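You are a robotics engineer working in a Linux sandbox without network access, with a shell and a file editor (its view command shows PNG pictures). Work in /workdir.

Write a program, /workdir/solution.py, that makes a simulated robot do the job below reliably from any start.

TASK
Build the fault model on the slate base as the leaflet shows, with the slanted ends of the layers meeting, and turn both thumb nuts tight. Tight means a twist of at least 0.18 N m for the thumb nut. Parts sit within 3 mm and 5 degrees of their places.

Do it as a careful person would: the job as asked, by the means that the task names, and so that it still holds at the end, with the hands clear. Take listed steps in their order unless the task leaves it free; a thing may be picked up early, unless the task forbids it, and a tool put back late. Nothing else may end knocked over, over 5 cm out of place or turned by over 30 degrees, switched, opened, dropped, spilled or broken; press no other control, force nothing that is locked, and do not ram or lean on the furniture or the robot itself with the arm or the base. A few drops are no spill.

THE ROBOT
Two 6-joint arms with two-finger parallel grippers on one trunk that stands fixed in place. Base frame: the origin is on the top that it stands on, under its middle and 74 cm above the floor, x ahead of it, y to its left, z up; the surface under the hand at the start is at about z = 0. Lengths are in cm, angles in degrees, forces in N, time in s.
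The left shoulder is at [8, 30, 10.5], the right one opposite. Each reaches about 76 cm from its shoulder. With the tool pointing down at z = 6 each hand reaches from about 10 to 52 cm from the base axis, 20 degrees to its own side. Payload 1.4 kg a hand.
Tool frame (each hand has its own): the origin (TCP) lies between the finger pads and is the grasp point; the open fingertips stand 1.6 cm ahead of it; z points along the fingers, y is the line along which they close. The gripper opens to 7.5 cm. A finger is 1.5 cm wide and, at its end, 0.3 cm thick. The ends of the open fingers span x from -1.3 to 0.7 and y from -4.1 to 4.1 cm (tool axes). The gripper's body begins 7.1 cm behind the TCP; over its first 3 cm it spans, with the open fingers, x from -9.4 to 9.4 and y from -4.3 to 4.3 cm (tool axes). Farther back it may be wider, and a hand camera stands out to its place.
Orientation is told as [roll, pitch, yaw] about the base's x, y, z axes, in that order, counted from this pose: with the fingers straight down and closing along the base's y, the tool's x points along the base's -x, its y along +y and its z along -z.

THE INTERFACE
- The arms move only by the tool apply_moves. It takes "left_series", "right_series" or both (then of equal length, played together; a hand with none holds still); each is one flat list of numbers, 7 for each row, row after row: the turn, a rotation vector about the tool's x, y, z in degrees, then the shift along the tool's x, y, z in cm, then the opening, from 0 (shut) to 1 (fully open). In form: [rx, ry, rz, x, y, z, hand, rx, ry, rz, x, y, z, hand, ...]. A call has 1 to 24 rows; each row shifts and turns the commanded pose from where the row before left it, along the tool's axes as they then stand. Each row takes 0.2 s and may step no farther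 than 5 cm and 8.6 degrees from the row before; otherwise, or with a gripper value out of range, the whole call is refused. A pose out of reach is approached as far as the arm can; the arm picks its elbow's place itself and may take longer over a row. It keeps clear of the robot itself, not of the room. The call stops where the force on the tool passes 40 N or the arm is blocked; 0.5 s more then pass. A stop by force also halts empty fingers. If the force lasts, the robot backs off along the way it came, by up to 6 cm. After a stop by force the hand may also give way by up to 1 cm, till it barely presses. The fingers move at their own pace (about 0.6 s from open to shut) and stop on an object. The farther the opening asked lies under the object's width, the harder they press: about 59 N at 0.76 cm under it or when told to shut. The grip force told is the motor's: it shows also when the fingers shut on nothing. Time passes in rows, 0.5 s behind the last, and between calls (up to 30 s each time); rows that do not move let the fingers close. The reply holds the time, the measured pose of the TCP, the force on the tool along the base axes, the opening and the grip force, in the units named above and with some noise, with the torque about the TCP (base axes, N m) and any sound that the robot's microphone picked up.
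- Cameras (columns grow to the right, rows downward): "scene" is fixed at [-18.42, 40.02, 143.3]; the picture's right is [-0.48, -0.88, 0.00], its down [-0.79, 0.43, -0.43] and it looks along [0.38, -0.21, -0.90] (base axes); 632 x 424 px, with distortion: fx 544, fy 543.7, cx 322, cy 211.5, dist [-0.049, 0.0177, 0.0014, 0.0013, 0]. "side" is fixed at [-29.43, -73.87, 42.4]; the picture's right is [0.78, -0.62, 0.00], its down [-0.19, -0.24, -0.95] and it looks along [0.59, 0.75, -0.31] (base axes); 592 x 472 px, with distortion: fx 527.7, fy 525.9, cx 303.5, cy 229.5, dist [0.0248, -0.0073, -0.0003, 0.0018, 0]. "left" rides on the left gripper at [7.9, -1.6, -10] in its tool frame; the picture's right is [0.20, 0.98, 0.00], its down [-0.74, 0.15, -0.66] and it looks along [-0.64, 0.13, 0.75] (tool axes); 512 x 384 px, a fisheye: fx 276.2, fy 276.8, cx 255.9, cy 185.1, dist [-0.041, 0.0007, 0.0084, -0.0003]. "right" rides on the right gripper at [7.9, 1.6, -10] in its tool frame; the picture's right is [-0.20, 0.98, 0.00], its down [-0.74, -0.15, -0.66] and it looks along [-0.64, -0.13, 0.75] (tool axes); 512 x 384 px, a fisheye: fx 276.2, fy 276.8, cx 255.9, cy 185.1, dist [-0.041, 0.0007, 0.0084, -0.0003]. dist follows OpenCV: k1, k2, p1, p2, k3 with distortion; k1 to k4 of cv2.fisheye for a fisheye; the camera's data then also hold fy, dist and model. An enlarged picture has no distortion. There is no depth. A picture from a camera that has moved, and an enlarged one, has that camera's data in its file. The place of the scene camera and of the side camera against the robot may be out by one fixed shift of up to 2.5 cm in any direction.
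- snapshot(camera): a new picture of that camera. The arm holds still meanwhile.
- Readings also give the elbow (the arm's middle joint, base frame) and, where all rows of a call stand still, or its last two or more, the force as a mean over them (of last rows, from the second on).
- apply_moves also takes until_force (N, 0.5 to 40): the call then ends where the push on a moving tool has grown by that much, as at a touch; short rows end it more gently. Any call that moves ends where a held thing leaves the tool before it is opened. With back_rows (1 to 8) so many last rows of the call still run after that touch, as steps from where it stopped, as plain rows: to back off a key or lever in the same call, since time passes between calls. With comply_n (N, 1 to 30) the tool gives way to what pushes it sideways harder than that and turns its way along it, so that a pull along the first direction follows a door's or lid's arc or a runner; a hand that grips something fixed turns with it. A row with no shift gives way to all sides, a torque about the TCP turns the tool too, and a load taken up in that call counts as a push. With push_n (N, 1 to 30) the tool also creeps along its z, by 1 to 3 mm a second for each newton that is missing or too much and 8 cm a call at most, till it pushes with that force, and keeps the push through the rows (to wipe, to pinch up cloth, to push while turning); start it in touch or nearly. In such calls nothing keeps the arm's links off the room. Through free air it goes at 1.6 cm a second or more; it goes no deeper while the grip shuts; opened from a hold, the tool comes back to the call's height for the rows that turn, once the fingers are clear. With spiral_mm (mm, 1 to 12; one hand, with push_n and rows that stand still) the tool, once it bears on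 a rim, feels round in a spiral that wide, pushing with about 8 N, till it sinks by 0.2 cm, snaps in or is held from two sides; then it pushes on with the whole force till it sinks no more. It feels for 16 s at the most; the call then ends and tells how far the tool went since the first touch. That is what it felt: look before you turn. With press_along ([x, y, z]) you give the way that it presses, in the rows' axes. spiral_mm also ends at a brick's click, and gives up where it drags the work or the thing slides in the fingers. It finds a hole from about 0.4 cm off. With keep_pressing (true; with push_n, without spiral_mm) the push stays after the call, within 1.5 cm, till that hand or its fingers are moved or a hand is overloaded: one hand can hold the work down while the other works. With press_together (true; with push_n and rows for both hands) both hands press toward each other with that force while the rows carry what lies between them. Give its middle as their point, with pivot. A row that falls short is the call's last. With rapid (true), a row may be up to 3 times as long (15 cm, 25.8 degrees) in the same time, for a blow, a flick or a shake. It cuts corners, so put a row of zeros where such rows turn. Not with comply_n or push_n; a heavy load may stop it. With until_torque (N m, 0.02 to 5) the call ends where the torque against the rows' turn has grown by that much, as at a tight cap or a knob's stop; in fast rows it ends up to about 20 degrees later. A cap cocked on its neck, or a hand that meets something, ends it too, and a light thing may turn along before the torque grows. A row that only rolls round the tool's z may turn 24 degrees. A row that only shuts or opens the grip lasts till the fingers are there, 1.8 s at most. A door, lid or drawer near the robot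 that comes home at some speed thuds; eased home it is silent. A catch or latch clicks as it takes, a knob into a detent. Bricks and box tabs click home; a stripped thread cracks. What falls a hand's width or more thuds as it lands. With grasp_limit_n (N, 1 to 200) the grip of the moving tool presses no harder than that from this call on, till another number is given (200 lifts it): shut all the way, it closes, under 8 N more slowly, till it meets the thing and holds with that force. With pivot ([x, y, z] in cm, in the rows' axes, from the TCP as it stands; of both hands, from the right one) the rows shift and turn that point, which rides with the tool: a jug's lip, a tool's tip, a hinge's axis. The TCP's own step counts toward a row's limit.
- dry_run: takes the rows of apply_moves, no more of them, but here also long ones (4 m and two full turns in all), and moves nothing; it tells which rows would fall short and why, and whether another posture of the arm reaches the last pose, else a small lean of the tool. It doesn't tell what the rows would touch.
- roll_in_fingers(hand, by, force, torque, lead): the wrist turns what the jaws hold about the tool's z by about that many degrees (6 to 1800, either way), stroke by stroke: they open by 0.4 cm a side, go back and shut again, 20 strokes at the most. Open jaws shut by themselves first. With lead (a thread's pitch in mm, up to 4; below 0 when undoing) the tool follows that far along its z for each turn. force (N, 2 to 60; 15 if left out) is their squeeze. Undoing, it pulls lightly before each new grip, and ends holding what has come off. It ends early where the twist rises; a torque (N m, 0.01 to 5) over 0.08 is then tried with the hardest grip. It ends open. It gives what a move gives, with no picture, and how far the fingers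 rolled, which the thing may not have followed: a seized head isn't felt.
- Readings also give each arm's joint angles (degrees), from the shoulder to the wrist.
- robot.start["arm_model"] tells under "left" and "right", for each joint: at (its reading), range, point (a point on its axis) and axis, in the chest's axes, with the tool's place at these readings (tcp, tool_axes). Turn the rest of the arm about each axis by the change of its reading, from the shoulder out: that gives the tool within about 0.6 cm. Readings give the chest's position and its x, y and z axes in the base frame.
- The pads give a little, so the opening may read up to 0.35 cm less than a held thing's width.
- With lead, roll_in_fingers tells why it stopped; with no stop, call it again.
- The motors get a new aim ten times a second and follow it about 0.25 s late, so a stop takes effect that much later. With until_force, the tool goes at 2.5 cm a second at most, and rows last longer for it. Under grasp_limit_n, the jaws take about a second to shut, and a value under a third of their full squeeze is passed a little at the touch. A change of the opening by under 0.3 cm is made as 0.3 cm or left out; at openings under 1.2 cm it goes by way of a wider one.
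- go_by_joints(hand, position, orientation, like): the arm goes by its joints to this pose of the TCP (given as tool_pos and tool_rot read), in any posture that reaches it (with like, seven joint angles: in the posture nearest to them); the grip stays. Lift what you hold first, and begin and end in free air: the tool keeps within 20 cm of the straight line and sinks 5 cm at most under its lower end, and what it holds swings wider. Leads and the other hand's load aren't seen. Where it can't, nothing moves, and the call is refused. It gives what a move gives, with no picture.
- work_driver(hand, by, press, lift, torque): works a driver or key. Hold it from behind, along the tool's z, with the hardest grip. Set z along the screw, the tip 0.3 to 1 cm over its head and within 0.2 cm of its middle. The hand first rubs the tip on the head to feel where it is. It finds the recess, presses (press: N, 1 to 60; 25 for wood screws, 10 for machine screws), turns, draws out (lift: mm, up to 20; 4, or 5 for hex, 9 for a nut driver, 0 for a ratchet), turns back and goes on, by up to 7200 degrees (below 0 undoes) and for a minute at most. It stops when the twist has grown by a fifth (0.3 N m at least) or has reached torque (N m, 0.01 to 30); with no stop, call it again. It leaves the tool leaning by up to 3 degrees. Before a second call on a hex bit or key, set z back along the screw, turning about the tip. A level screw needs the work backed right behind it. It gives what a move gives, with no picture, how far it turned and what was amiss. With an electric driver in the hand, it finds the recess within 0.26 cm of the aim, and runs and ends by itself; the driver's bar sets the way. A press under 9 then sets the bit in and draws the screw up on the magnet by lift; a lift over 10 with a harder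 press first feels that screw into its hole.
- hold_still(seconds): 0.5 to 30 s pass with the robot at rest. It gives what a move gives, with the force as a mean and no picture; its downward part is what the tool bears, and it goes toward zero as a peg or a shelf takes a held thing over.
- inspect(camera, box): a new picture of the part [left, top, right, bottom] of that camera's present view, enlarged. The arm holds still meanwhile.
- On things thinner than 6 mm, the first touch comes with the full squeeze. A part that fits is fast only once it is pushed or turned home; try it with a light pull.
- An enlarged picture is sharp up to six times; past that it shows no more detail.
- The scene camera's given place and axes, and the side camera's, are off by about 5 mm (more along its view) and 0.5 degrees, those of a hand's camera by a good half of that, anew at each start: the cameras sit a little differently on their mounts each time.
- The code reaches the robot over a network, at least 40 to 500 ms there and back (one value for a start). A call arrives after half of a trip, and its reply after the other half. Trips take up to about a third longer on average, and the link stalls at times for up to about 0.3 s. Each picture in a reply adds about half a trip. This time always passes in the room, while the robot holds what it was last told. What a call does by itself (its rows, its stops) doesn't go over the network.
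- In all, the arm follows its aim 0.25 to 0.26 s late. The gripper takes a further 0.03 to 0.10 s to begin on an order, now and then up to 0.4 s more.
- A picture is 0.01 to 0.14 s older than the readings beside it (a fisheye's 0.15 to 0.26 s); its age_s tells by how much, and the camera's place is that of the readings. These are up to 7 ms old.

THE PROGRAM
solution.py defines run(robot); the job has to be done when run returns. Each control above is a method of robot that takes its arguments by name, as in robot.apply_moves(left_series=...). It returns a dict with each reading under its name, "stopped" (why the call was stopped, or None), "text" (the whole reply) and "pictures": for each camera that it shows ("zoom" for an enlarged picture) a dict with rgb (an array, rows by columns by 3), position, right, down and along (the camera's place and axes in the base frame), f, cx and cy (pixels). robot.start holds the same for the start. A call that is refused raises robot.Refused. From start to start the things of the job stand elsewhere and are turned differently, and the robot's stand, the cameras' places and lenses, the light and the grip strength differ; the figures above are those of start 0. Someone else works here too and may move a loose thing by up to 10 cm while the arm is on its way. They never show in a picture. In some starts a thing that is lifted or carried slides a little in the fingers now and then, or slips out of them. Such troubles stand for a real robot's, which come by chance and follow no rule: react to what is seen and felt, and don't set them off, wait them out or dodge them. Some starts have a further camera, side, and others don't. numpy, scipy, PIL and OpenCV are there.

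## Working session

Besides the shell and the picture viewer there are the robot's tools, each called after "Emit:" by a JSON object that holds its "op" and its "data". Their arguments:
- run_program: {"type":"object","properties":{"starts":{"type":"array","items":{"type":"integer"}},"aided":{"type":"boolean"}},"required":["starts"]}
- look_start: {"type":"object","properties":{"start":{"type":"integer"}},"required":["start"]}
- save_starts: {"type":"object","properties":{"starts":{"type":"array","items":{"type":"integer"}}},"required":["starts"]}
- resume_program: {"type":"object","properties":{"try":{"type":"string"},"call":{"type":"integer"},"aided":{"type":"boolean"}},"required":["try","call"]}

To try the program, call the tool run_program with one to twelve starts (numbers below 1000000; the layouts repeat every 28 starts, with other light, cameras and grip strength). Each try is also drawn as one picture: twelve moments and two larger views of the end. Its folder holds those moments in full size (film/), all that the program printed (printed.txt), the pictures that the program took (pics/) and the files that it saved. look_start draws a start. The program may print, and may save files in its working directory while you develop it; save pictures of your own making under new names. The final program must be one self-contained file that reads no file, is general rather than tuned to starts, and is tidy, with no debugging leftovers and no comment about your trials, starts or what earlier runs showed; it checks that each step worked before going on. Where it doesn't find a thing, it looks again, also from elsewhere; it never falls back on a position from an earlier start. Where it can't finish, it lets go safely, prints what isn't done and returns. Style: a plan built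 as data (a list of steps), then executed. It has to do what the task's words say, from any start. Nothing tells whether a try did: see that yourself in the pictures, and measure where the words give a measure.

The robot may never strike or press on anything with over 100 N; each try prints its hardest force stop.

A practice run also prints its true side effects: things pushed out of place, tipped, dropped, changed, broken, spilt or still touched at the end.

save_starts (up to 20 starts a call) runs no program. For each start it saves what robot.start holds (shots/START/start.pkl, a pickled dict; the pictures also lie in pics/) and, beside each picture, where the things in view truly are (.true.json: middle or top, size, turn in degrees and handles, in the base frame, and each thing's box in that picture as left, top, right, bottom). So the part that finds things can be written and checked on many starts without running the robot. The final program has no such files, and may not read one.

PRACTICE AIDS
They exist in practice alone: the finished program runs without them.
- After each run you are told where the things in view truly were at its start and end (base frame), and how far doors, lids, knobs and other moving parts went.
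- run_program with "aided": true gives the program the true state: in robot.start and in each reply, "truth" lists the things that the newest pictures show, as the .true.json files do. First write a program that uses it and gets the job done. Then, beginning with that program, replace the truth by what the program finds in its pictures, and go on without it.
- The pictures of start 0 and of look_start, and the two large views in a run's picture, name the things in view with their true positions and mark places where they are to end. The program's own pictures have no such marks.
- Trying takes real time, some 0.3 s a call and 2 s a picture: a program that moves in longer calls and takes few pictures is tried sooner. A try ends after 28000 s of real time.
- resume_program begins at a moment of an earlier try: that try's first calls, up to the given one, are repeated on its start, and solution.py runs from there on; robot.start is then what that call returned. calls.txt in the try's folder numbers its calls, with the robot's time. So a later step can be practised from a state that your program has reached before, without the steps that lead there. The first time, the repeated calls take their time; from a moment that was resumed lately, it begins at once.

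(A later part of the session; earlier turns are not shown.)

```bash
cd /workdir && cat src/i_afind.py
```

```text
# ---------------------------------------------------------------- finding things

# Colours against that of the table's top, as logarithms: brightness, red over green, green over blue.
TINTS = {"top": (0, 0, 0), "black": (-0.4, -0.02, -0.08), "pink": (0.36, 0.2, -0.03), "red": (-0.2, 0.56, 0.13),
         "blue": (0.02, -0.21, -0.23), "cream": (0.45, 0.01, 0.03), "green": (-0.19, -0.21, 0.39),
         "yellow": (0.11, 0.13, 0.69), "amber": (-0.05, 0.25, 0.45)}
ARM_LENGTH = 72.0
CHANCE = np.random.default_rng(0)


class Survey:
    """Which tint each pixel of a view has, and which pixels show nothing that is known already."""

    def __init__(self, room, view):
        self.room, self.view, self.suspects = room, view, []
        self.pixels = np.stack(np.meshgrid(np.arange(0.0, view.width, 4), np.arange(0.0, view.height, 4)), -1)
        rays = view.rays(self.pixels) @ view.T[:3, :3].T
        self.ground = view.T[:3, 3] + rays * (view.T[2, 3] / np.maximum(-rays[:, 2:], 0.2))
        self.known = ~in_picture(view, self.pixels.reshape(-1, 2), -1)
        for body, T, grow in view.robot + [(body, T, 1.0) for body, T in room.fixtures]:
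            self.cover(body, T, grow)
        ahead = np.linalg.norm(self.ground - (30, 0, 0), axis=1) + 999 * self.known
        near = self.pixels.reshape(-1, 2)[ahead <= max(35, np.percentile(ahead, 15))].astype(int)
        self.top = np.median(np.log(view.levels[near[:, 1], near[:, 0]] + 10), 0)
        self.like = self.likeness(view, 0.7)

    def likeness(self, view, blur):
        """For each tint, an image of how much more like it than like the others each pixel is."""
        light = np.log(cv2.GaussianBlur(view.levels, (0, 0), blur) + 10) - self.top
        colour = np.dstack([light.mean(2), light[..., 0] - light[..., 1], light[..., 1] - light[..., 2]])
        like = {name: 1 / (1e-3 + np.square((colour - tint) * (0.45, 1, 1)).sum(2)) ** 3
                for name, tint in TINTS.items()}
        total = sum(like.values())
        return {name: (image / total).astype(np.float32) for name, image in like.items()}

    def shadow(self, body, T, grow):
        back = inv(T)
        return body.hides(apply(back, self.view.T[:3, 3]), apply(back, self.ground), grow)

    def cover(self, body, T, grow):
        self.known |= self.shadow(body, T, grow)

    def match(self, shape, poses):
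        """How well a shape's colour fills it, and ends round it, at each pose; and how much of it is in sight."""
        own = sum(self.like[tint] for tint in shape.tints)
        sight = (~self.known).reshape(self.pixels.shape[:2]).astype(np.float32)
        shares = []
        for points, images in ((shape.inside, [own]), (shape.around, [own, self.like["top"]])):
            pixels = self.view.project(points @ np.swapaxes(poses[:, :3, :3], 1, 2) + poses[:, None, :3, 3])
            seen = sample(sight, pixels / 4) * in_picture(self.view, pixels, 0)
            shares.append(seen.mean(1))
            shares += [(sample(image, pixels) * seen).sum(1) / (seen.sum(1) + 1e-6) for image in images]
        visible, filled, _, spilt, bare = shares
        return filled * (1 - spilt) * np.minimum(1, bare / shape.bare + 0.01 / shape.bare), visible

    def likeliest(self, shape, tried):
        """The best match of a shape on the table, away from places already tried: its score and its middle's pose."""
        own, pitch = sum(self.like[tint] for tint in shape.tints), shape.pitch
        grid = np.stack(np.meshgrid(np.arange(0, ARM_LENGTH + 10, pitch), np.arange(-100, 100, pitch), 0), -1)[:, :, 0]
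        pixels, places = self.view.project(grid + shape.inside.mean(0) * UP), grid.reshape(-1, 3)
        keep = cdist(places, [arm.kin.foot for arm in self.room.arms]).min(1) < ARM_LENGTH
        if shape.bare > 0.1:
            keep &= cv2.dilate(sample(own, pixels) * in_picture(self.view, pixels), np.ones((3, 3))).ravel() > 0.5
        for T in tried:
            keep &= np.linalg.norm(places - T[:3, 3], axis=1) > 5 * pitch
        places, best = places[keep], (0.0, None)
        for yaw in shape.headings if len(places) else ():
            poses = np.tile(turn(z=yaw) @ shift(-shape.middle[0]), (len(places), 1, 1))
            poses[:, :3, 3] += places
            score, visible = self.match(shape, poses)
            score *= np.clip(2 * visible / shape.in_sight - 1, 0, 1) * (0.9 + 0.1 * visible)
            if score.max() > best[0]:
                best = (score.max(), flat(*places[score.argmax(), :2], yaw))
        return best

    def identify(self, kin, middle):
        """Find out from an enlarged picture which of some like things lies at a pose, and give it its spot."""
        room, first = self.room, kin[0].shape
        outline = np.vstack([first.around] + [solid.corners for solid in first.solids]) - (first.middle[0], 0, 0)
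        view, fits = room.zoom(self.view, apply(middle, outline), 10), []
        doubt = leeway(0.7, 0.7, 5, first.pitch, first.pitch, 0.5)
        for thing in kin:
            tries, blockers = [], room.blockers(view, thing)
            for swivel in first.ways_round:
                T = middle @ turn(z=swivel) @ shift(-thing.shape.middle[0])
                tries.append(locate(view, thing.shape, inv(view.T) @ T, doubt, blockers))
            fit = max(tries, key=lambda fit: fit.rightness(thing.shape))
            fit.world = view.T @ fit.T
            fits.append((fit.merit(thing.shape) - 1e-6 * thing.placed, thing, fit))
        _, thing, fit = max(fits, key=lambda entry: entry[0])
        note_fit(view, thing, fit)  # dev
        log("    identify", thing.name, *["%.2f/%.3f" % (f.score, f.evidence(t.shape)) for _, t, f in fits])  # dev
        if fit.count >= 20 and fit.score > (thing.shape.proof if fit.evidence(thing.shape) > 0.03 else 0.85):
            if thing.spot:
                next(other for other in kin if not other.spot).spot = thing.spot
            room.pin(view, thing, fit)
            for other in kin:
                if other.spot and 0 < np.linalg.norm(other.centre - thing.centre) < 2.2:
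                    other.spot = None
            for body, T in room.bodies([other for other in room.things if thing not in (other, other.base)]):
                self.cover(body, T, 0.2)

    def patches(self, lost):
        """Points on the table, on things or by the rods, where a lost thing's colour is seen but not accounted for."""
        room, shape, known = self.room, lost.shape, self.known.copy()
        places = dots(np.arange(0, ARM_LENGTH + 10, 0.7), np.arange(-100, 100, 0.7), 0)
        places = places[cdist(places, [arm.kin.foot for arm in room.arms]).min(1) < ARM_LENGTH]
        tops = np.zeros(len(places))
        for thing in filter(lambda thing: thing.placed, room.things):
            solid = thing.shape.solid
            if thing is room.leaflet or (thing is not room.base and set(thing.shape.tints) & set(shape.tints)):
                known |= self.shadow(solid, thing.T, 0.2)
            if room.base in (thing, thing.base):
                under = solid.hides(thing.shape.middle + 999 * UP, apply(inv(thing.T), places))
                tops = np.maximum(tops, under * apply(thing.T, solid.corners)[:, 2].max())
        levels = [places + tops[:, None] * UP] + [places[(tops > 0) & (tops < z - 2)] + z * UP for z in (6.5, 11)]
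        places, odds = np.vstack(levels) + shape.top / 2 * UP, np.repeat((1.0, 0.7, 0.8), list(map(len, levels)))
        own, sight = sum(self.like[tint] for tint in shape.tints), np.float32(~known).reshape(self.pixels.shape[:2])
        shares = []
        for radius in np.array([0.1, 0.3, 0.6, 1.5]) * shape.width:
            pixels = self.view.project(places[:, None] + arc_marks((0, 0, 0), radius, 12)[:, :3])
            shares.append((sample(own, pixels) * sample(sight, pixels / 4) * in_picture(self.view, pixels)).mean(1))
        filled = np.mean(shares[:3], 0)
        score = odds * filled * (filled > 0.35) * (1 - 0.7 * shares[3])
        score /= 1 + np.square((places - lost.tumbled_at)[:, :2] / 30).sum(1)
        for eye, point in lost.looks:
            same_view = gap(eye, self.view.T)[0] < 3
            score[np.linalg.norm(places - point, axis=1) < 0.6 * shape.width] *= 0.4 if same_view else 0.9
        while score.max() > 0.1:
            best = places[score.argmax()]
            score[np.linalg.norm(places - best, axis=1) < 0.8 * shape.width] = 0
            yield best

    def make_out(self, thing, point):
        """Fit a tumbled thing round a point: the worth (over 1.05 if it is true), picture, fit and shape."""
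        room, shape = self.room, thing.shape
        view = room.close_up(self.view, point, shape.length / 2 + 0.8 * shape.width)
        like, bodies, blockers = self.likeness(view, 3.0), room.bodies([thing]), room.blockers(view, thing)
        colour = 2 * sum(like[tint] for tint in shape.tints) - 1
        distance = np.linalg.norm(point - view.T[:3, 3])
        span = 0.8 * shape.width * view.f[0] / distance
        poses = inv(view.T) @ shift(*point) @ shape.attitudes() @ shift(*-shape.middle)
        level = poses[(view.T @ poses)[:, 2, 2] > 0.999]
        fits = [(fit_freely(view, way_up, T, doubt, blockers), way_up) for some, count in ((poses, 12), (level, 2))
                for start in search_edges(view, shape, some, span, (), span / 22, count, colour)
                for way_up, T, doubt in either_way(shape, start, 8, 3)]
        covered = np.array([coverage(view, way_up, fit.T, colour)[0] for fit, way_up in fits])
        worths = 0.3 * covered / max(covered.max(), 0.2 * span ** 2)
        for k, (fit, way_up) in enumerate(fits):
            points = moved(view.T @ fit.T, way_up.balls)
            afloat = min(points[:, 2].min(), clearance(points, bodies).min())
            worths[k] += fit.likeness(way_up) - 0.15 * max(abs(afloat - 0.3) - 0.45 - 0.003 * distance, 0)
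        fit, way_up = fits[worths.argmax()]
        note_fit(view, thing, fit)  # dev
        log("    make out", thing.name, point, "%.2f/%.2f%s" % (worths.max(), fit.score, "U" * way_up.upside_down), apply(view.T @ fit.T, shape.middle), round(tilt_of(view.T @ fit.T)))  # dev
        return worths.max(), view, fit, way_up

    def find_tumbled(self, thing):
        most = 1.05
        for point in itertools.islice(self.patches(thing), 3 if self.view.arm else 6):
            worth, view, fit, shape = self.make_out(thing, point)
            thing.looks.append((self.view.T, point))
            if worth > 0.85:
                self.suspects.append(point * (1, 1, 0))
            if worth > most:
                most, thing.shape = worth, shape
                self.room.lay(view, thing, fit)
            if most > 1.18:
                break

    def run(self, sure=()):
        """Forget the spots that are seen to be empty, unless they are sure, and look for all that is missing."""
        room = self.room
        for thing in room.loose():
            if not thing.spot and thing.tumbled_at is not None:
                self.find_tumbled(thing)
            if thing.spot and not lies_flat(thing.T):
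                self.cover(thing.shape.solid, thing.T, 0.5)
        for thing in room.layers + room.nuts:
            if thing.spot and thing.tumbled_at is None and thing not in sure:
                near = np.array([shift(x, y) @ thing.T for x in (-0.5, 0, 0.5) for y in (-0.5, 0, 0.5)])
                score, visible = self.match(thing.shape, near)
                if visible.min() > 0.95 and score.max() < 0.3:
                    log("    gone", thing.name, score.max())  # dev
                    thing.forget()
        for body, T in room.bodies():
            self.cover(body, T, 0.2)
        for name in dict.fromkeys(thing.kind for thing in room.missing()):
            kin, tried = [thing for thing in room.loose() if thing.kind == name], []
            while len(tried) < 5 and not all(thing.spot for thing in kin):
                score, middle = max((self.likeliest(thing.shape, tried) for thing in kin), key=lambda entry: entry[0])
                if score < 0.4:
                    break
                log("    candidate", name, round(score, 2), middle[:2, 3], round(yaw_of(middle)))  # dev
                self.identify(kin, middle)
                tried.append(middle)
                if score > 0.55:
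                    self.suspects.append(middle[:3, 3])

    def explains(self, points):
        """Whether the view shows bare table at each of some points."""
        pixels = self.view.project(points)[None]
        return ((sample(cv2.blur(self.like["top"], (5, 5)), pixels) > 0.7) & in_picture(self.view, pixels))[0]


def park(arm):
    """Swing an arm out to its own side."""
    if abs(arm.q[0] - 95 * arm.outward) > 5 or arm.tool[2, 3] < 12:
        arm.travel(arm.at_polar(95 * arm.outward, 24, 14, 0, -8))


def glance(room, arm=None):
    """See, without moving, whether things still lie where they did, and where they are if not."""
    views = [room.snapshot(each) for each in dict.fromkeys([arm, None])]
    if arm:
        room.learn_from(views[0])
    Survey(room, views[-1]).run()
    if arm and room.missing():
        Survey(room, views[0]).run()


def lookouts(room, arm, suits=lambda T: True):
    """Some free poses over the table to look from, new ones each time."""
    found, obstacles = [], room.fixed() + room.bodies()
    for _ in range(20000):
        T = arm.at_polar(*CHANCE.uniform((-110, 16, 8, -110, -40, -12), (110, 45, 24, 110, 10, 12)))
        if (suits(T) and room.table.height(T[:3, 3]) < 10 and arm.margin(T) > 7
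                and arm.leeway([T], hand_balls(FULL_OPENING), obstacles + room.guarded) > 5):
            found.append(T)
            if len(found) == 80:
                break
    return found


def well_seen(T, points):
    """Which points on the table the camera of a hand at pose T sees steeply, and not behind the fingers."""
    rays = apply(inv(T), points) - CAMERA * (1, 0, 1)
    distance = np.linalg.norm(rays, axis=1)
    rays /= distance[:, None]
    return ((distance < 50) & (rays @ (-0.64, 0, 0.77) > 0.8) & (rays @ (-0.75, 0, 0.66) < 0.93)
            & (rays @ T[2, :3] < -0.6))


def hidden(T, points, bodies):
    """Which points some bodies hide from the camera of a hand at pose T."""
    eye = apply(T, CAMERA * (1, 0, 1))
    return np.any([body.hides(apply(inv(at), eye), apply(inv(at), points)) for body, at in bodies], 0)


def search(room, wanted):
    """Look for all that is missing, from above and then from the hands, till the wanted things are found."""
    cells = dots(np.arange(3, ARM_LENGTH, 3.0), np.arange(-90, 91, 3.0), 0)
    unseen, suspected = np.ones(len(cells)), np.zeros(len(cells), bool)
    falls = [thing.tumbled_at for thing in wanted if thing.tumbled_at is not None and not thing.placed]
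    for point in falls:
        unseen += 30 / (1 + np.square((cells - point)[:, :2] / 15).sum(1)) ** 2

    def look(arm=None):
        survey = Survey(room, room.snapshot(arm))
        survey.run()
        room.mark_table()
        unseen[survey.explains(cells)] *= 0.2
        for place in survey.suspects:
            near = np.linalg.norm(cells - place, axis=1) < 5
            unseen[near & ~suspected] += 10
            suspected[near] = True
        unseen[clearance(np.c_[cells + UP, np.zeros(len(cells))], room.bodies()) < (0 if falls else 2)] = 0
        log("   missing", [thing.name for thing in room.missing()])  # dev
        return not set(wanted) & set(room.missing())

    for arm in room.arms:
        park(arm)
    if look():
        return True
    views = [(arm, T, well_seen(T, cells) & ~hidden(T, cells + UP, room.bodies()))
             for arm in room.arms for T in lookouts(room, arm)]
    for _ in range(min(14, len(views))):
        worth = unseen / (1 + np.maximum(room.table.height(cells), 0) / 6) ** 2
        arm, T, seen = views.pop(int(np.argmax([worth @ seen for _, _, seen in views])))
        park(room.other(arm))
        arm.aperture = arm.aperture if arm.load else FULL_OPENING
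        if arm.leeway([T], arm.cargo(), room.obstacles(arm)) > 3:
            arm.travel(T, 3.0)
            if look(arm) or look():
                return True
        unseen[seen] *= 0.1
    return False


def find(room, *things):
    """Make sure that it is known where some things are, and how they lie."""
    if set(things) & set(room.missing()) and not search(room, things):
        lost = [thing for thing in things if not thing.placed]
        for thing in set(lost) - {room.base, room.leaflet}:
            if thing.tumbled_at is None and room.base.placed:
                thing.tumbled_at = room.base.centre
        raise Trouble("not found: " + ", ".join(thing.name for thing in lost))
    for thing in things:
        if thing.spot and thing.tumbled_at is not None:
            examine(room, thing)


def in_full_view(T, point, cos=0.9):
    """Whether the camera of a hand at pose T has a point close by, in a cone ahead of the fingers."""
    ray = apply(inv(T), point) - CAMERA * (1, 0, 1)
    return cos * np.linalg.norm(ray) < ray @ (-0.35, 0, 0.94) < 40


def close_looks(room, thing):
    """Arms and poses from which a thing is seen well, the best first and each from a new side."""
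    centre, face = thing.centre, apply(thing.T, thing.shape.inside) + 0.3 * UP
    normal, bodies, looks = thing.T[:3, 2] + UP, room.bodies([thing]), []
    for arm in room.arms:
        for T in lookouts(room, arm, functools.partial(in_full_view, point=centre, cos=0.96)):
            eye = apply(T, CAMERA * (1, 0, 1))
            distance = np.linalg.norm(eye - centre)
            lost = hidden(T, face, bodies) | [not in_full_view(T, point) for point in face]
            steep = min(0.85, (eye - centre) @ normal / distance / np.linalg.norm(normal))
            looks.append([steep - 0.6 * lost.mean() - abs(distance - 20) / 50, arm, T, eye])
    while looks:
        _, arm, T, eye = looks.pop(int(np.argmax([look[0] for look in looks])))
        for look in looks:
            look[0] -= max(0.0, 0.5 - np.linalg.norm(look[3] - eye) / 30)
        yield arm, T


def examine(room, thing):
    """Find out from close by how a tumbled thing lies, and which way up."""
    best, upright = {}, 0.0
    for arm, look in itertools.islice(close_looks(room, thing), 4):
        park(room.other(arm))
        arm.aperture = FULL_OPENING
        arm.travel(look, 3.0)
        view, now = room.close_up(room.snapshot(arm), thing.centre, thing.shape.length / 2 + 2.5), [0.0, 0.0]
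        for shape, T, doubt in either_way(thing.shape, inv(view.T) @ thing.T, 3, 0.5):
            fit = locate(view, shape, T, doubt, room.blockers(view, thing))
            now[shape.upside_down] = max(now[shape.upside_down], fit.likeness(shape))
            if fit.likeness(shape) > best.get(shape.upside_down, (0.8,))[0]:
                best[shape.upside_down] = fit.likeness(shape), view, fit, shape
                note_fit(view, thing, fit)  # dev
        log("    look", np.array(now))  # dev
        if max(now) > 0.8:
            upright += now[0] - now[1]
            likeness, view, fit, thing.shape = best.get(upright < 0, best[now[1] > now[0]])
            room.lay(view, thing, fit)
            if abs(upright) > 0.25 and likeness > 0.9:
                break
    if not best:
        thing.spot = None
        raise Trouble("the %s can't be made out" % thing.name)
    thing.tumbled_at = None if lies_flat(thing.T) else thing.centre
    note_lie(room, thing)  # dev
    for seat in thing.shape.seats() if not thing.shape.upside_down else ():
        if thing.shape.is_seated(inv(room.base.T @ seat) @ thing.T):
            thing.spot, thing.base, thing.seat = None, room.base, seat
```

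```bash
cd /workdir && cat src/c_shapes.py; cat t_leaf.py
```

```text
# ---------------------------------------------------------------- the kit
# The base's frame lies on the table under its middle, x along the rods, the label toward -y.
# A layer's frame lies on its underside at the inner hole, x toward its square end.

SLATE_TOP = 2.2
SLATE_OUTLINE = ((13.46, 5.945, 0.2), (13.435, 5.915, 2.15))
INNER_ROD, OUTER_ROD = 5.2, 9.0
INNER_TOP, OUTER_TOP = 13.4, 12.6
ROD_RADIUS = 0.29
WIDTH = 4.6
SQUARE_END = 5.3
HOLE_RADIUS = 0.375
SLANT = math.tan(math.radians(25))
FAULT_GAP = 0.08
THICKNESS = {"pink": 2.4, "red": 1.6, "black": 1.3, "blue": 1.6, "cream": 2.0, "yellow": 2.4, "green": 1.3}
STACKS = {-1: ("pink", "red", "black", "blue", "cream", "green"),
          1: ("red", "black", "blue", "cream", "yellow", "green")}
MODEL_TOP = SLATE_TOP + sum(THICKNESS[colour] for colour in STACKS[1])
NUT_RADIUS, NUT_FACE, NUT_HOLE, NUT_HEIGHT = 1.3, 1.18, 0.325, 1.45
NUT_BOSS, BOSS_RADIUS = 0.52, 0.8
NUT_STARTS = INNER_TOP - 0.4
FINGER_REACH, FINGER_HALF = 1.6, 0.65


def grasp_pose(along, lift, lean, way=1):
    """The tool's pose in a thing's frame, with the fingertips at along and lift.

    The camera is on the side of way * x, and the hand leans toward it.
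    """
    return (shift(along, 0, lift + FINGER_HALF * abs(math.sin(math.radians(lean)))) @ turn(z=90 + 90 * way)
            @ pose(DOWN) @ turn(y=-lean) @ shift(z=-FINGER_REACH))


class Solid:
    """The convex hull of some points."""

    def __init__(self, corners):
        self.corners = np.array(corners, float)
        self.planes = np.unique(np.round(ConvexHull(self.corners).equations, 5) + 0.0, axis=0)

    def height(self, points):
        """How far points lie outside the nearest face; below zero inside."""
        return (points @ self.planes[:, :3].T + self.planes[:, 3]).max(-1)

    def hides(self, eye, points, grow=0.0):
        start = self.planes[:, :3] @ eye + self.planes[:, 3] - grow
        slope = (points - eye) @ self.planes[:, :3].T
        slope = np.where(np.abs(slope) < 1e-9, 1e-9, slope)
        t = -start / slope
        enter = np.where(slope < 0, t, 0).max(1)
        return enter < np.where(slope > 0, t, 1).min(1)

    def edges(self):
        on = np.abs(self.corners @ self.planes[:, :3].T + self.planes[:, 3]) < 1e-3
        pairs = itertools.combinations(range(len(self.corners)), 2)
        return [(self.corners[i], self.corners[j], self.planes[on[i] & on[j]])
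                for i, j in pairs if (on[i] & on[j]).sum() == 2]


def box(x, y, z):
    return Solid(list(itertools.product(x, y, z)))


def line_marks(a, b, step, weight=1.0):
    """Rows of point, direction and weight along a straight edge."""
    a, b = np.asarray(a, float), np.asarray(b, float)
    length = np.linalg.norm(b - a)
    n = max(1, int(length / step))
    t = (np.arange(n)[:, None] + 0.75) / (n + 0.5)
    return np.hstack([a + t * (b - a), np.tile(np.r_[(b - a) / length, weight], (n, 1))])


def arc_marks(centre, radius, n, weight=1.0, middle=0.0, span=2 * np.pi):
    a = middle + span * ((np.arange(n) + 0.5) / n - 0.5)
    c, s, o = np.cos(a), np.sin(a), np.zeros(n)
    return np.c_[centre[0] + radius * c, centre[1] + radius * s, centre[2] + o, -s, c, o, o + weight]


def flank_marks(eye, x, lower, upper, step, weight=1.0):
    """Both outlines of an upright cone or cylinder; lower and upper are (radius, height)."""
    toward = math.atan2(eye[1], eye[0] - x)
    half = math.acos(min(0.9, lower[0] / max(math.hypot(eye[1], eye[0] - x), 1e-6)))
    return [line_marks(*[(x + r * math.cos(a), r * math.sin(a), z) for r, z in (lower, upper)], step, weight)
            for a in (toward - half, toward + half)]


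def dots(xs, ys, z):
    return np.array([(x, y, z) for x in xs for y in ys], float)


def border(x0, x1, y, z):
    """Points round a level rectangle."""
    return np.vstack([dots(np.linspace(x0 + 1, x1 - 1, 6), (-y, y), z),
                      dots((x0, x1), np.linspace(1 - y, y - 1, 4), z)])


class Shape:
    """How a thing is searched for.

    By colour: it has tints, and points inside and around its face; it needs a share of bare table around it and
    a share of itself in sight; pitch, headings and ways_round are the poses to try.
    By its edges: marks gives points on them; clear is the share of them that shows it where it is expected, and
    proof the share that does so anywhere; those at an x below telling tell it from its likes.
    """

    bare, in_sight, pitch, headings, ways_round = 0.35, 0.8, 0.8, range(-90, 90, 10), (0,)
    clear, proof, telling, has_ends, upside_down = 0.55, 0.55, math.inf, True, False

    @property
    def length(self):
        return np.ptp(self.solid.corners[:, 0])


class Block(Shape):
    """A flat-faced thing."""

    def __init__(self, solid):
        self.solid, self.solids = solid, [solid]
        self.edges = solid.edges()
        points = np.vstack([solid.corners] + [line_marks(a, b, 1.5)[:, :3] for a, b, _ in self.edges])
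        self.balls = np.c_[points, np.zeros(len(points))]

    def outline(self, eye, step):
        marks = []
        for a, b, planes in self.edges:
            facing = (planes[:, :3] @ eye + planes[:, 3]) / np.linalg.norm(eye - (a + b) / 2)
            if facing.max() > 0.04:
                marks.append(line_marks(a, b, step, 0.6 if facing.min() > 0.04 else 1.0))
        return marks


class Layer(Block):
    """One stratum; side is -1 for the leaflet's left block and 1 for its right one."""

    clear, proof, ways_round = 0.7, 0.7, (0, 180)
    width, apertures, bores = WIDTH, (7.2, 6.0), (0, OUTER_ROD - INNER_ROD)

    def __init__(self, side, level, upside_down=False):
        self.side, self.level, self.upside_down, self.colour = side, level, upside_down, STACKS[side][level]
        self.name = "%s %s layer" % ("left" if side < 0 else "right", self.colour)
        self.top = THICKNESS[self.colour]
        self.floor = SLATE_TOP + sum(THICKNESS[colour] for colour in STACKS[side][:level])
        middle = (SLATE_TOP + MODEL_TOP) / 2
        ends = [FAULT_GAP - INNER_ROD + side * SLANT * (middle - self.floor - z) for z in (0, self.top)]
        ends = ends[::-1] if upside_down else ends
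        profile = [(ends[0], 0), (ends[1], self.top), (SQUARE_END, self.top), (SQUARE_END, 0)]
        super().__init__(Solid([(x, y, z) for x, z in profile for y in (-WIDTH / 2, WIDTH / 2)]))
        self.ends = ends  # dev
        self.tints, self.telling = (self.colour,), max(ends) + 0.01
        self.inside = dots(np.linspace(max(ends) + 0.5, SQUARE_END - 0.5, 6), (-1.7, -0.9, 0.9, 1.7), self.top)
        self.balls = np.vstack([self.balls, np.c_[self.inside, np.zeros(len(self.inside))]])
        self.around = border(min(ends) - 1, SQUARE_END + 1, WIDTH / 2 + 1, self.top / 2)
        self.middle = np.array([(min(ends) + SQUARE_END) / 2, 0, self.top / 2])
        self.seat = flat(side * INNER_ROD, 0, 0 if side > 0 else 180, self.floor)

    def seats(self):
        return [self.seat]

    @staticmethod
    def is_seated(miss):
        """Whether a pose, as seen from its seat, is that of a layer that lies flat there."""
        return np.hypot(*miss[:2, 3]) < 0.7 and abs(miss[2, 3]) < 0.35 and gap(miss, np.eye(4))[1] < 4.5

    def turned_over(self):
        return Layer(self.side, self.level, not self.upside_down)

    @staticmethod
    def attitudes():
        """The ways that it may be turned after a fall, with this side up."""
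        tilts = [(roll, 0) for roll in range(-72, 91, 18)]
        tilts += [(0, pitch) for pitch in (-65, -45, -30, -15, 15, 30, 45, 65, 90)]
        tilts += itertools.product((-25, 25), (-18, 18))
        return [turn(z=heading) @ turn(y=pitch) @ turn(x=roll) for roll, pitch in tilts for heading in range(0, 360, 8)]

    def carrying_grasps(self):
        reach = (SQUARE_END - self.telling) / 2 - 1.3
        return [grasp_pose((SQUARE_END + self.telling) / 2 + way * share * reach, lift, lean, way)
                for lift in (self.top / 5, self.top - 0.7) for share in (0, 0.5, -0.5, 1, -1)
                for lean in (15, 0, 30, 45, -10, -20, -30) for way in (1, -1)]

    def holes(self, eye):
        z = self.top if eye[2] > self.top else 0.0
        return [arc_marks((x, 0, z), HOLE_RADIUS, 12, 1.5) for x in self.bores]

    def marks(self, eye, step):
        return np.vstack(self.outline(eye, step) + self.holes(eye))


class Base(Block):
    """The slate with its four rods."""

    name, tints = "slate base", ("black",)
    in_sight, pitch = 0.6, 1.5
    haunt = box((22, 90), (-36, 36), (0, INNER_TOP + 0.2))
    inside = np.vstack([border(-12.3, 12.3, 4.8, SLATE_TOP), border(-11.3, 11.3, 3.6, SLATE_TOP)])
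    around = border(-14.8, 14.8, 7.3, SLATE_TOP / 2)
    middle = np.array([0, 0, SLATE_TOP / 2])

    def __init__(self):
        super().__init__(Solid([(u * x, v * y, z) for x, y, z in SLATE_OUTLINE for u in (-1, 1) for v in (-1, 1)]))
        self.solids += [box((side * x - 0.3, side * x + 0.3), (-0.3, 0.3), (0, top)) for side in (-1, 1)
                        for x, top in ((INNER_ROD, INNER_TOP), (OUTER_ROD, OUTER_TOP))]

    def rods(self, eye, step):
        marks = []
        for x, top, cone, tip in ((INNER_ROD, INNER_TOP, 0.1, 0.2), (OUTER_ROD, OUTER_TOP, 0.45, 0.13)):
            for side in (-1, 1):
                marks += flank_marks(eye, side * x, (ROD_RADIUS, SLATE_TOP), (ROD_RADIUS, top - cone), step, 0.5)
                away = math.atan2(-eye[1], side * x - eye[0])
                marks.append(arc_marks((side * x, 0, top - 0.05), tip, 3, 1.0, away, 2.4))
                marks.append(arc_marks((side * x, 0, SLATE_TOP), ROD_RADIUS, 3, 0.7, away + np.pi, 2.4))
        return marks

    def marks(self, eye, step):
        return np.vstack(self.outline(eye, step) + self.rods(eye, step))


class Stud(Shape):
    """The threaded end of an inner rod, in the base's frame."""

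    has_ends = False

    def __init__(self, side):
        self.middle = np.array([side * INNER_ROD, 0, INNER_TOP])

    def marks(self, eye, step):
        x = self.middle[0]
        flanks = flank_marks(eye, x, (ROD_RADIUS, MODEL_TOP + 0.15), (ROD_RADIUS, INNER_TOP - 0.1), step / 1.5)
        return np.vstack(flanks + [arc_marks(self.middle, 0.2, 16)])


class Nut(Shape):
    """A knurled disc on a boss; its frame lies on its underside."""

    name, tints = "thumb nut", ("amber", "yellow", "cream")
    bare, in_sight, pitch, headings, has_ends = 0.7, 0.9, 0.5, (0,), False
    inside, around = (arc_marks((0, 0, z), radius, 10)[:, :3] for radius, z in ((0.8, NUT_HEIGHT), (2.2, 0.7)))
    clear, proof = 0.6, 0.79
    top, width, apertures, bores = NUT_HEIGHT, 2 * NUT_RADIUS, (5.0, 4.0), (0,)

    def __init__(self, upside_down=False):
        self.upside_down = upside_down
        self.disc = (0, NUT_HEIGHT - NUT_BOSS) if upside_down else (NUT_BOSS, NUT_HEIGHT)
        self.middle = np.array([0, 0, np.mean(self.disc)])
        rims = np.vstack([arc_marks((0, 0, z), NUT_RADIUS, 12, middle=np.pi / 12)[:, :3] for z in (0, NUT_HEIGHT)])
        self.solid = Solid(rims)
        self.solids = [self.solid]
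        self.balls = np.c_[rims, np.zeros(len(rims))]

    @staticmethod
    def seats():
        return [shift(x, 0, NUT_STARTS) for x in (-INNER_ROD, INNER_ROD)]

    @staticmethod
    def is_seated(miss):
        """Whether a pose, as seen from where the thread takes it, is that of a nut on its rod."""
        return np.hypot(*miss[:2, 3]) < 0.6 and -1.2 < miss[2, 3] < 0.3 and tilt_of(miss) < 15

    def turned_over(self):
        return Nut(not self.upside_down)

    @staticmethod
    def attitudes():
        return [np.eye(4)] + [turn(z=heading) @ turn(y=tilt) for tilt in (25, 50, 90) for heading in range(0, 360, 20)]

    def carrying_grasps(self):
        return [turn(z=heading) @ grasp_pose(-lean / 90, 0.3, lean)
                for lean in (20, 0, 40, -15, -30, 50) for heading in range(0, 360, 30)]

    def marks(self, eye, step):
        toward, n, (low, high) = math.atan2(eye[1], eye[0]), int(np.clip(8 / step, 16, 60)), self.disc
        slope = np.hypot(*eye[:2]) / max(eye[2] - NUT_HEIGHT, 1e-3)
        marks = [arc_marks((0, 0, NUT_HEIGHT), NUT_HOLE, n // 2)] if slope < 8 else []
        if step < 0.25 and slope < 3 and not self.upside_down:
            return np.vstack(marks + [arc_marks((0, 0, high), NUT_FACE, n),
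                                      arc_marks((0, 0, low), NUT_RADIUS - 0.06, n // 4, 0.3, toward, 2.4)])
        rim = arc_marks((0, 0, high - 0.07), NUT_RADIUS - 0.05, n // 2, 1.0, toward + np.pi, np.pi)
        if self.upside_down:
            over_boss = rim[:, :2] + eye[:2] / np.hypot(*eye[:2]) * min(slope * NUT_BOSS, 1.0)
            rim = rim[np.linalg.norm(over_boss, axis=1) > BOSS_RADIUS + 0.05]
            marks += [arc_marks((0, 0, NUT_HEIGHT), BOSS_RADIUS, n * 3 // 4),
                      arc_marks((0, 0, high - 0.1), NUT_RADIUS - 0.07, n // 2, 0.8, toward, 2.8)]
        if slope > 0.15:
            marks += flank_marks(eye, 0, (NUT_RADIUS, low), (NUT_RADIUS, high - 0.1), step)
        return np.vstack(marks + [rim, arc_marks((0, 0, low), NUT_RADIUS - 0.05, n // 2, 0.8, toward, 2.8)])


class Leaflet(Shape):
    """A board that leans back from its front edge, at -y."""

    name, tints = "leaflet", ("cream",)
    bare, in_sight, pitch, headings = 0.01, 0.45, 1.5, range(-120, -59, 4)
    haunt = box((58, 90), (-55, 55), (0, 27))
    FACE = np.array([(-21, -9.65, 0), (21, -9.65, 0), (21, 4.5, 26.5), (-21, 4.5, 26.5)])
    middle = FACE.mean(0)

    def __init__(self):
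        self.solid = Solid(np.vstack([self.FACE, [(-21, 9.65, 0), (21, 9.65, 0)]]))
        self.solids = [self.solid]
        rim = self.marks(None, 4.0)[:, :3] - self.middle
        self.inside, self.around = self.middle + 0.94 * rim, self.middle + 1.09 * rim

    def marks(self, eye, step):
        return np.vstack([line_marks(a, b, step) for a, b in zip(self.FACE, np.roll(self.FACE, 1, 0))])
import sys,glob,os,json; sys.path.insert(0,'/workdir')
from t_room import *
from PIL import Image
def pic(f):
    d=json.load(open(f[:-4]+'.json')); d['rgb']=np.array(Image.open(f).convert('RGB')); return d
def first(run,kind): return sorted((f for f in glob.glob('/workdir/runs/%s/pics/*_%s.png'%(run,kind)) if not os.path.basename(f).startswith('000')),key=lambda f:int(os.path.basename(f).split('_')[0]))
def setup(run):
    s=int(run.split('start')[1]); room=Room(Fake(g,s%28))
    for arm in room.arms: arm.q=arm.kin.inverse(arm.at_polar(95*arm.outward,24,14,0,-8))
    return room,Survey(room,room.view(pic(first(run,'scene')[0])))
if __name__=='__main__':
  for run in sys.argv[1:]:
    run=os.path.basename(run)
    if not first(run,'scene'): continue
    room,S=setup(run); tried=[]; out=[]
    for k in range(3):
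        sc,T=S.likeliest(room.leaflet.shape,tried)
        if T is None: break
        tried.append(T); m=S.match(room.leaflet.shape,T[None]); out.append('%.2f vis %.2f %s %d'%(sc,m[1][0],T[:2,3],yaw_of(T)))
    print(run,' | '.join(out),flush=True)
```

```bash
cd /workdir && cat t_room.py; cat ed.py; cat src/h_room.py
```

```text
import sys,time,collections; sys.path.insert(0,'/workdir')
from fake import *
g=load_all(); globals().update(g); from builtins import print
def get(run,n):
    s=int(run.split('start')[1]); room=load_room(Fake(g,s%28),'/workdir/runs/%s/room%02d.pkl'%(run,n))
    room.robot.r=dict(room.reading); room.robot.T={a.side:a.command for a in room.arms}
    return room
def sub(path, old, new, count=1):
    path='/workdir/src/'+path
    s=open(path).read(); assert old in s,(path,old); open(path,'w').write(s.replace(old,new,count))
def between(path, a, b, new):
    path='/workdir/src/'+path
    s=open(path).read(); i=s.index(a); j=s.index(b,i) if b else len(s); open(path,'w').write(s[:i]+new+s[j:])
# ---------------------------------------------------------------- what the robot knows of the room


def lies_flat(T):
    return abs(T[2, 3]) < 1e-3 and T[2, 2] > 1 - 1e-6


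class Thing:
    """Something that rests at a spot, is built onto the base, is in a hand, or is missing.

    While tumbled_at is a point, it may lie any way up near there, and on or against other things.
    """

    def __init__(self, shape):
        self.shape, self.name = shape, shape.name
        self.kind = self.name.replace("left ", "").replace("right ", "")
        self.spot = self.base = self.seat = self.tumbled_at = None
        self.misses, self.looks = 0, []

    def tumble(self, point):
        self.tumbled_at, self.spot, self.base, self.looks = point, None, None, []

    def forget(self):
        """Note that it isn't at its spot. Someone may have put it elsewhere, but that isn't assumed for ever."""
        self.misses += 1
        if self.misses > 2 or self.shape.upside_down or self.tumbled_at is not None:
            self.tumbled_at = self.centre
        self.spot = None

    @property
    def placed(self):
        return self.base.placed if self.base else self.spot is not None

    @property
    def T(self):
        return self.base.T @ self.seat if self.base else self.spot.model()[0]

    @property
    def centre(self):
        return apply(self.T, self.shape.middle)


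class Room:
    def __init__(self, robot):
        self.robot, self.reading = robot, robot.start
        self.estimate = Estimate()
        self.scene = self.estimate.add(np.zeros(6), FixedEye.DEVIATION)
        self.arms = [Arm(self, "left"), Arm(self, "right")]
        self.base, self.leaflet = Thing(Base()), Thing(Leaflet())
        self.layers = [Thing(Layer(side, level)) for side in (-1, 1) for level in range(6)]
        self.nuts = [Thing(Nut()), Thing(Nut())]
        self.things = [self.base, self.leaflet] + self.layers + self.nuts
        feet = [arm.kin.foot for arm in self.arms]
        self.fixtures = [(solid, np.eye(4)) for solid in fixed_solids(feet)]
        self.guarded = [(body, np.eye(4)) for body in guarded_bodies(feet)]
        self.table = Solid([(x, y, z) for x, y, _ in feet + [(25, 0, 0)] for z in (-50, 50)])

    def mark_table(self):
        """What lies between the places where things were found and the robot's feet is table."""
        points = [(*thing.centre[:2], z) for thing in self.things if thing.placed for z in (-50, 50)]
        self.table = Solid([*self.table.corners, *points])

    def fixed(self):
        """The robot's fixed parts, and the space where a tall thing that isn't found yet may stand."""
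        unknown = [thing.shape.haunt for thing in (self.base, self.leaflet) if not thing.placed]
        return self.fixtures + [(solid, np.eye(4)) for solid in unknown]

    def loose(self):
        held = [arm.load for arm in self.arms]
        return [thing for thing in self.things if not thing.base and thing not in held]

    def missing(self):
        return [thing for thing in self.loose() if not thing.spot]

    def other(self, arm):
        return self.arms[arm is self.arms[0]]

    def bodies(self, without=()):
        return [(solid, T) for thing in self.things if thing.placed and thing not in without
                for T in [thing.T] for solid in thing.shape.solids]

    def obstacles(self, arm, without=()):
        return self.fixed() + self.bodies(without) + [(Balls(self.other(arm).balls()), np.eye(4))]

    def rest(self, seconds=0.5):
        self.reading = self.robot.hold_still(seconds=seconds)
        for arm in self.arms:
            arm.update()

    # Pictures

    def view(self, picture, arm=None):
        view = View(picture)
        view.arm = arm
        view.eye = HandEye(arm.model, arm.q, arm.play, view.T) if arm else FixedEye(self.estimate, self.scene, view.T)
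        view.T = view.eye.model()[0]
        view.robot = [(Balls(other.balls()), np.eye(4), 0.7) for other in self.arms if other is not arm]
        view.robot += [(solid, arm.tool, 0.15) for solid in hand_solids(arm.opening + 0.2)] if arm else []
        view.robot += [(each.load.shape.solid, each.tool @ inv(each.grasp), 0.2) for each in self.arms if each.load]
        return view

    def snapshot(self, arm=None):
        """A picture from a hand's camera, or from the scene camera."""
        if arm:
            self.rest()
        camera = arm.side if arm else "scene"
        return self.view(self.robot.snapshot(camera=camera)["pictures"][camera], arm)

    def zoom(self, view, points, border):
        """An enlarged picture of the part of a view that holds some points."""
        pixels = view.project(points)
        size = np.array([view.width, view.height])
        low, high = np.clip(pixels.min(0) - border, 0, size - 24), np.clip(pixels.max(0) + border, 24, size)
        reply = self.robot.inspect(camera=view.arm.side if view.arm else "scene", box=[int(v) for v in (*low, *high)])
        return self.view(reply["pictures"]["zoom"], view.arm)

    def close_up(self, view, centre, radius):
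        """An enlarged picture of what lies round a point."""
        return self.zoom(view, centre + radius * np.vstack([view.T[:3, :2].T, -view.T[:3, :2].T]), 0)

    def blockers(self, view, thing):
        back, slate = inv(view.T), thing.base and thing.base.shape.solid
        found = [(body, T, 0.05) for body, T in self.bodies([thing]) if body is not slate]
        found += [entry for entry in view.robot if entry[0] is not thing.shape.solid]
        return [(body, back @ T, grow) for body, T, grow in found]

    def fit(self, view, thing, spot, extra=0.0, part=None):
        """Fit a thing, or a part of it, near a spot; extra is a further covariance."""
        view.T, shape = view.eye.model()[0], part or thing.shape
        T, covariance = self.estimate.expect(view.eye, spot)
        centre = apply(T, shape.middle)
        if centre[2] < 1 or not in_picture(view, view.pixels(centre), -0.3 * view.width):
            return Fit(T)
        fit = locate(view, shape, T, 2 * covariance + extra, self.blockers(view, thing))
        fit.world = view.T @ fit.T
        note_fit(view, thing, fit)  # dev
        return fit

    def pin(self, view, thing, fit, slack=3.0, swivel=10.0, T=None):
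        """Give a thing a new spot, from a fit."""
        T = fit.world if T is None else T
        thing.spot = Spot(self.estimate, flat(T[0, 3], T[1, 3], yaw_of(T)), slack, swivel)
        self.estimate.record(view.eye, thing.spot, fit)
        self.estimate.solve()

    def lay(self, view, thing, fit):
        """Give a tumbled thing its spot, from a fit: flat on the table if it nearly is."""
        shape, T = thing.shape, view.T @ fit.T
        if apply(T, shape.solid.corners)[:, 2].max() < shape.top + 0.5 and tilt_of(T) < 20:
            x, y, _ = view.on_plane(view.pixels(apply(fit.T, shape.middle)), shape.middle[2])[0]
            T = flat(x, y, yaw_of(T)) @ shift(-shape.middle[0])
        thing.spot = Spot(self.estimate, T, 0.3, 2.0)

    def on_a_rod(self, shape, T):
        """Whether a rod goes through a hole of a shape at a pose."""
        if lies_flat(T) or tilt_of(T) > 25:
            return False
        holes = apply(inv(self.base.T) @ T, dots(shape.bores, [0], 0))
        near = cdist(np.abs(holes[:, :2]), [(INNER_ROD, 0), (OUTER_ROD, 0)]).min(1) < 0.7
        return (near & (holes[:, 2] < INNER_TOP - 0.15)).any()

    def learn_from(self, view, without=()):
        """Let the loose things that a hand's camera shows sharpen the estimate; forget those that aren't there."""
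        for thing in [self.base] + self.layers:
            if thing.spot and thing not in without and thing.tumbled_at is None and gap(thing.T, view.T)[0] < 45:
                fit = self.fit(view, thing, thing.spot)
                if fit.count >= 40 and fit.score > thing.shape.clear:
                    self.estimate.record(view.eye, thing.spot, fit)
                elif fit.count >= 60 and fit.score < 0.4 and thing is not self.base:
                    log("    moved", thing.name)  # dev
                    thing.forget()
        if self.estimate.fresh:
            self.estimate.solve()

    def refind(self, view, thing):
        """Measure a loose thing's place anew; False if it doesn't lie there as was thought."""
        propped = not lies_flat(thing.T)
        fit = self.fit(view, thing, thing.spot, leeway(propped, propped, 3.0, 0.6, 0.6, 0.3 * propped))
        if fit.count < 20 or fit.score < thing.shape.clear:
            thing.forget()
            return False
        if propped:
            self.lay(view, thing, fit)
            return True
        self.pin(view, thing, fit, 0.6, 3.0, thing.T)
        return thing in self.nuts or thing.shape.upside_down or not self.mistaken(view, thing, fit)

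    def mistaken(self, view, layer, fit):
        """Whether a picture shows a layer the other way round, or its twin; the spots are then put right."""
        shape, blockers = layer.shape, self.blockers(view, layer)
        turned = fit.T @ about(shape.middle, (0, 0, 180, 0, 0, 0))
        other = locate(view, shape, turned, leeway(0.3, 0.3, 0.3, 1.0, 0.1, 0.1), blockers)
        log("      round %.2f %.2f" % (fit.rightness(shape), other.rightness(shape)))  # dev
        if other.count >= 20 and other.rightness(shape) > fit.rightness(shape) + 0.02:
            self.pin(view, layer, other, T=view.T @ other.T)
            return True
        for twin in self.loose():
            if twin.kind == layer.kind and twin is not layer and twin.tumbled_at is None:
                other = locate(view, twin.shape, fit.T, leeway(0.3, 0.3, 0.3, 0.1, 0.1, 0.1), blockers)
                log("      twin %.2f %.2f" % (fit.merit(shape), other.merit(twin.shape)))  # dev
                if other.merit(twin.shape) > fit.merit(shape) + 0.08:
                    layer.spot, twin.spot = twin.spot, layer.spot
                    return True
        return False

    def see_load(self, view, covariance):
        """Measure how the thing lies in the fingers; whether it is there."""
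        arm = view.arm
        view.T = view.eye.model()[0]
        expected = inv(view.T) @ arm.tool @ inv(arm.grasp)
        fit = locate(view, arm.load.shape, expected, covariance, self.blockers(view, arm.load))
        note_fit(view, arm.load, fit)  # dev
        if fit.count < 20 or fit.score < arm.load.shape.clear - 0.1:
            return False
        arm.grasp = inv(view.T @ fit.T) @ arm.tool
        return True
```

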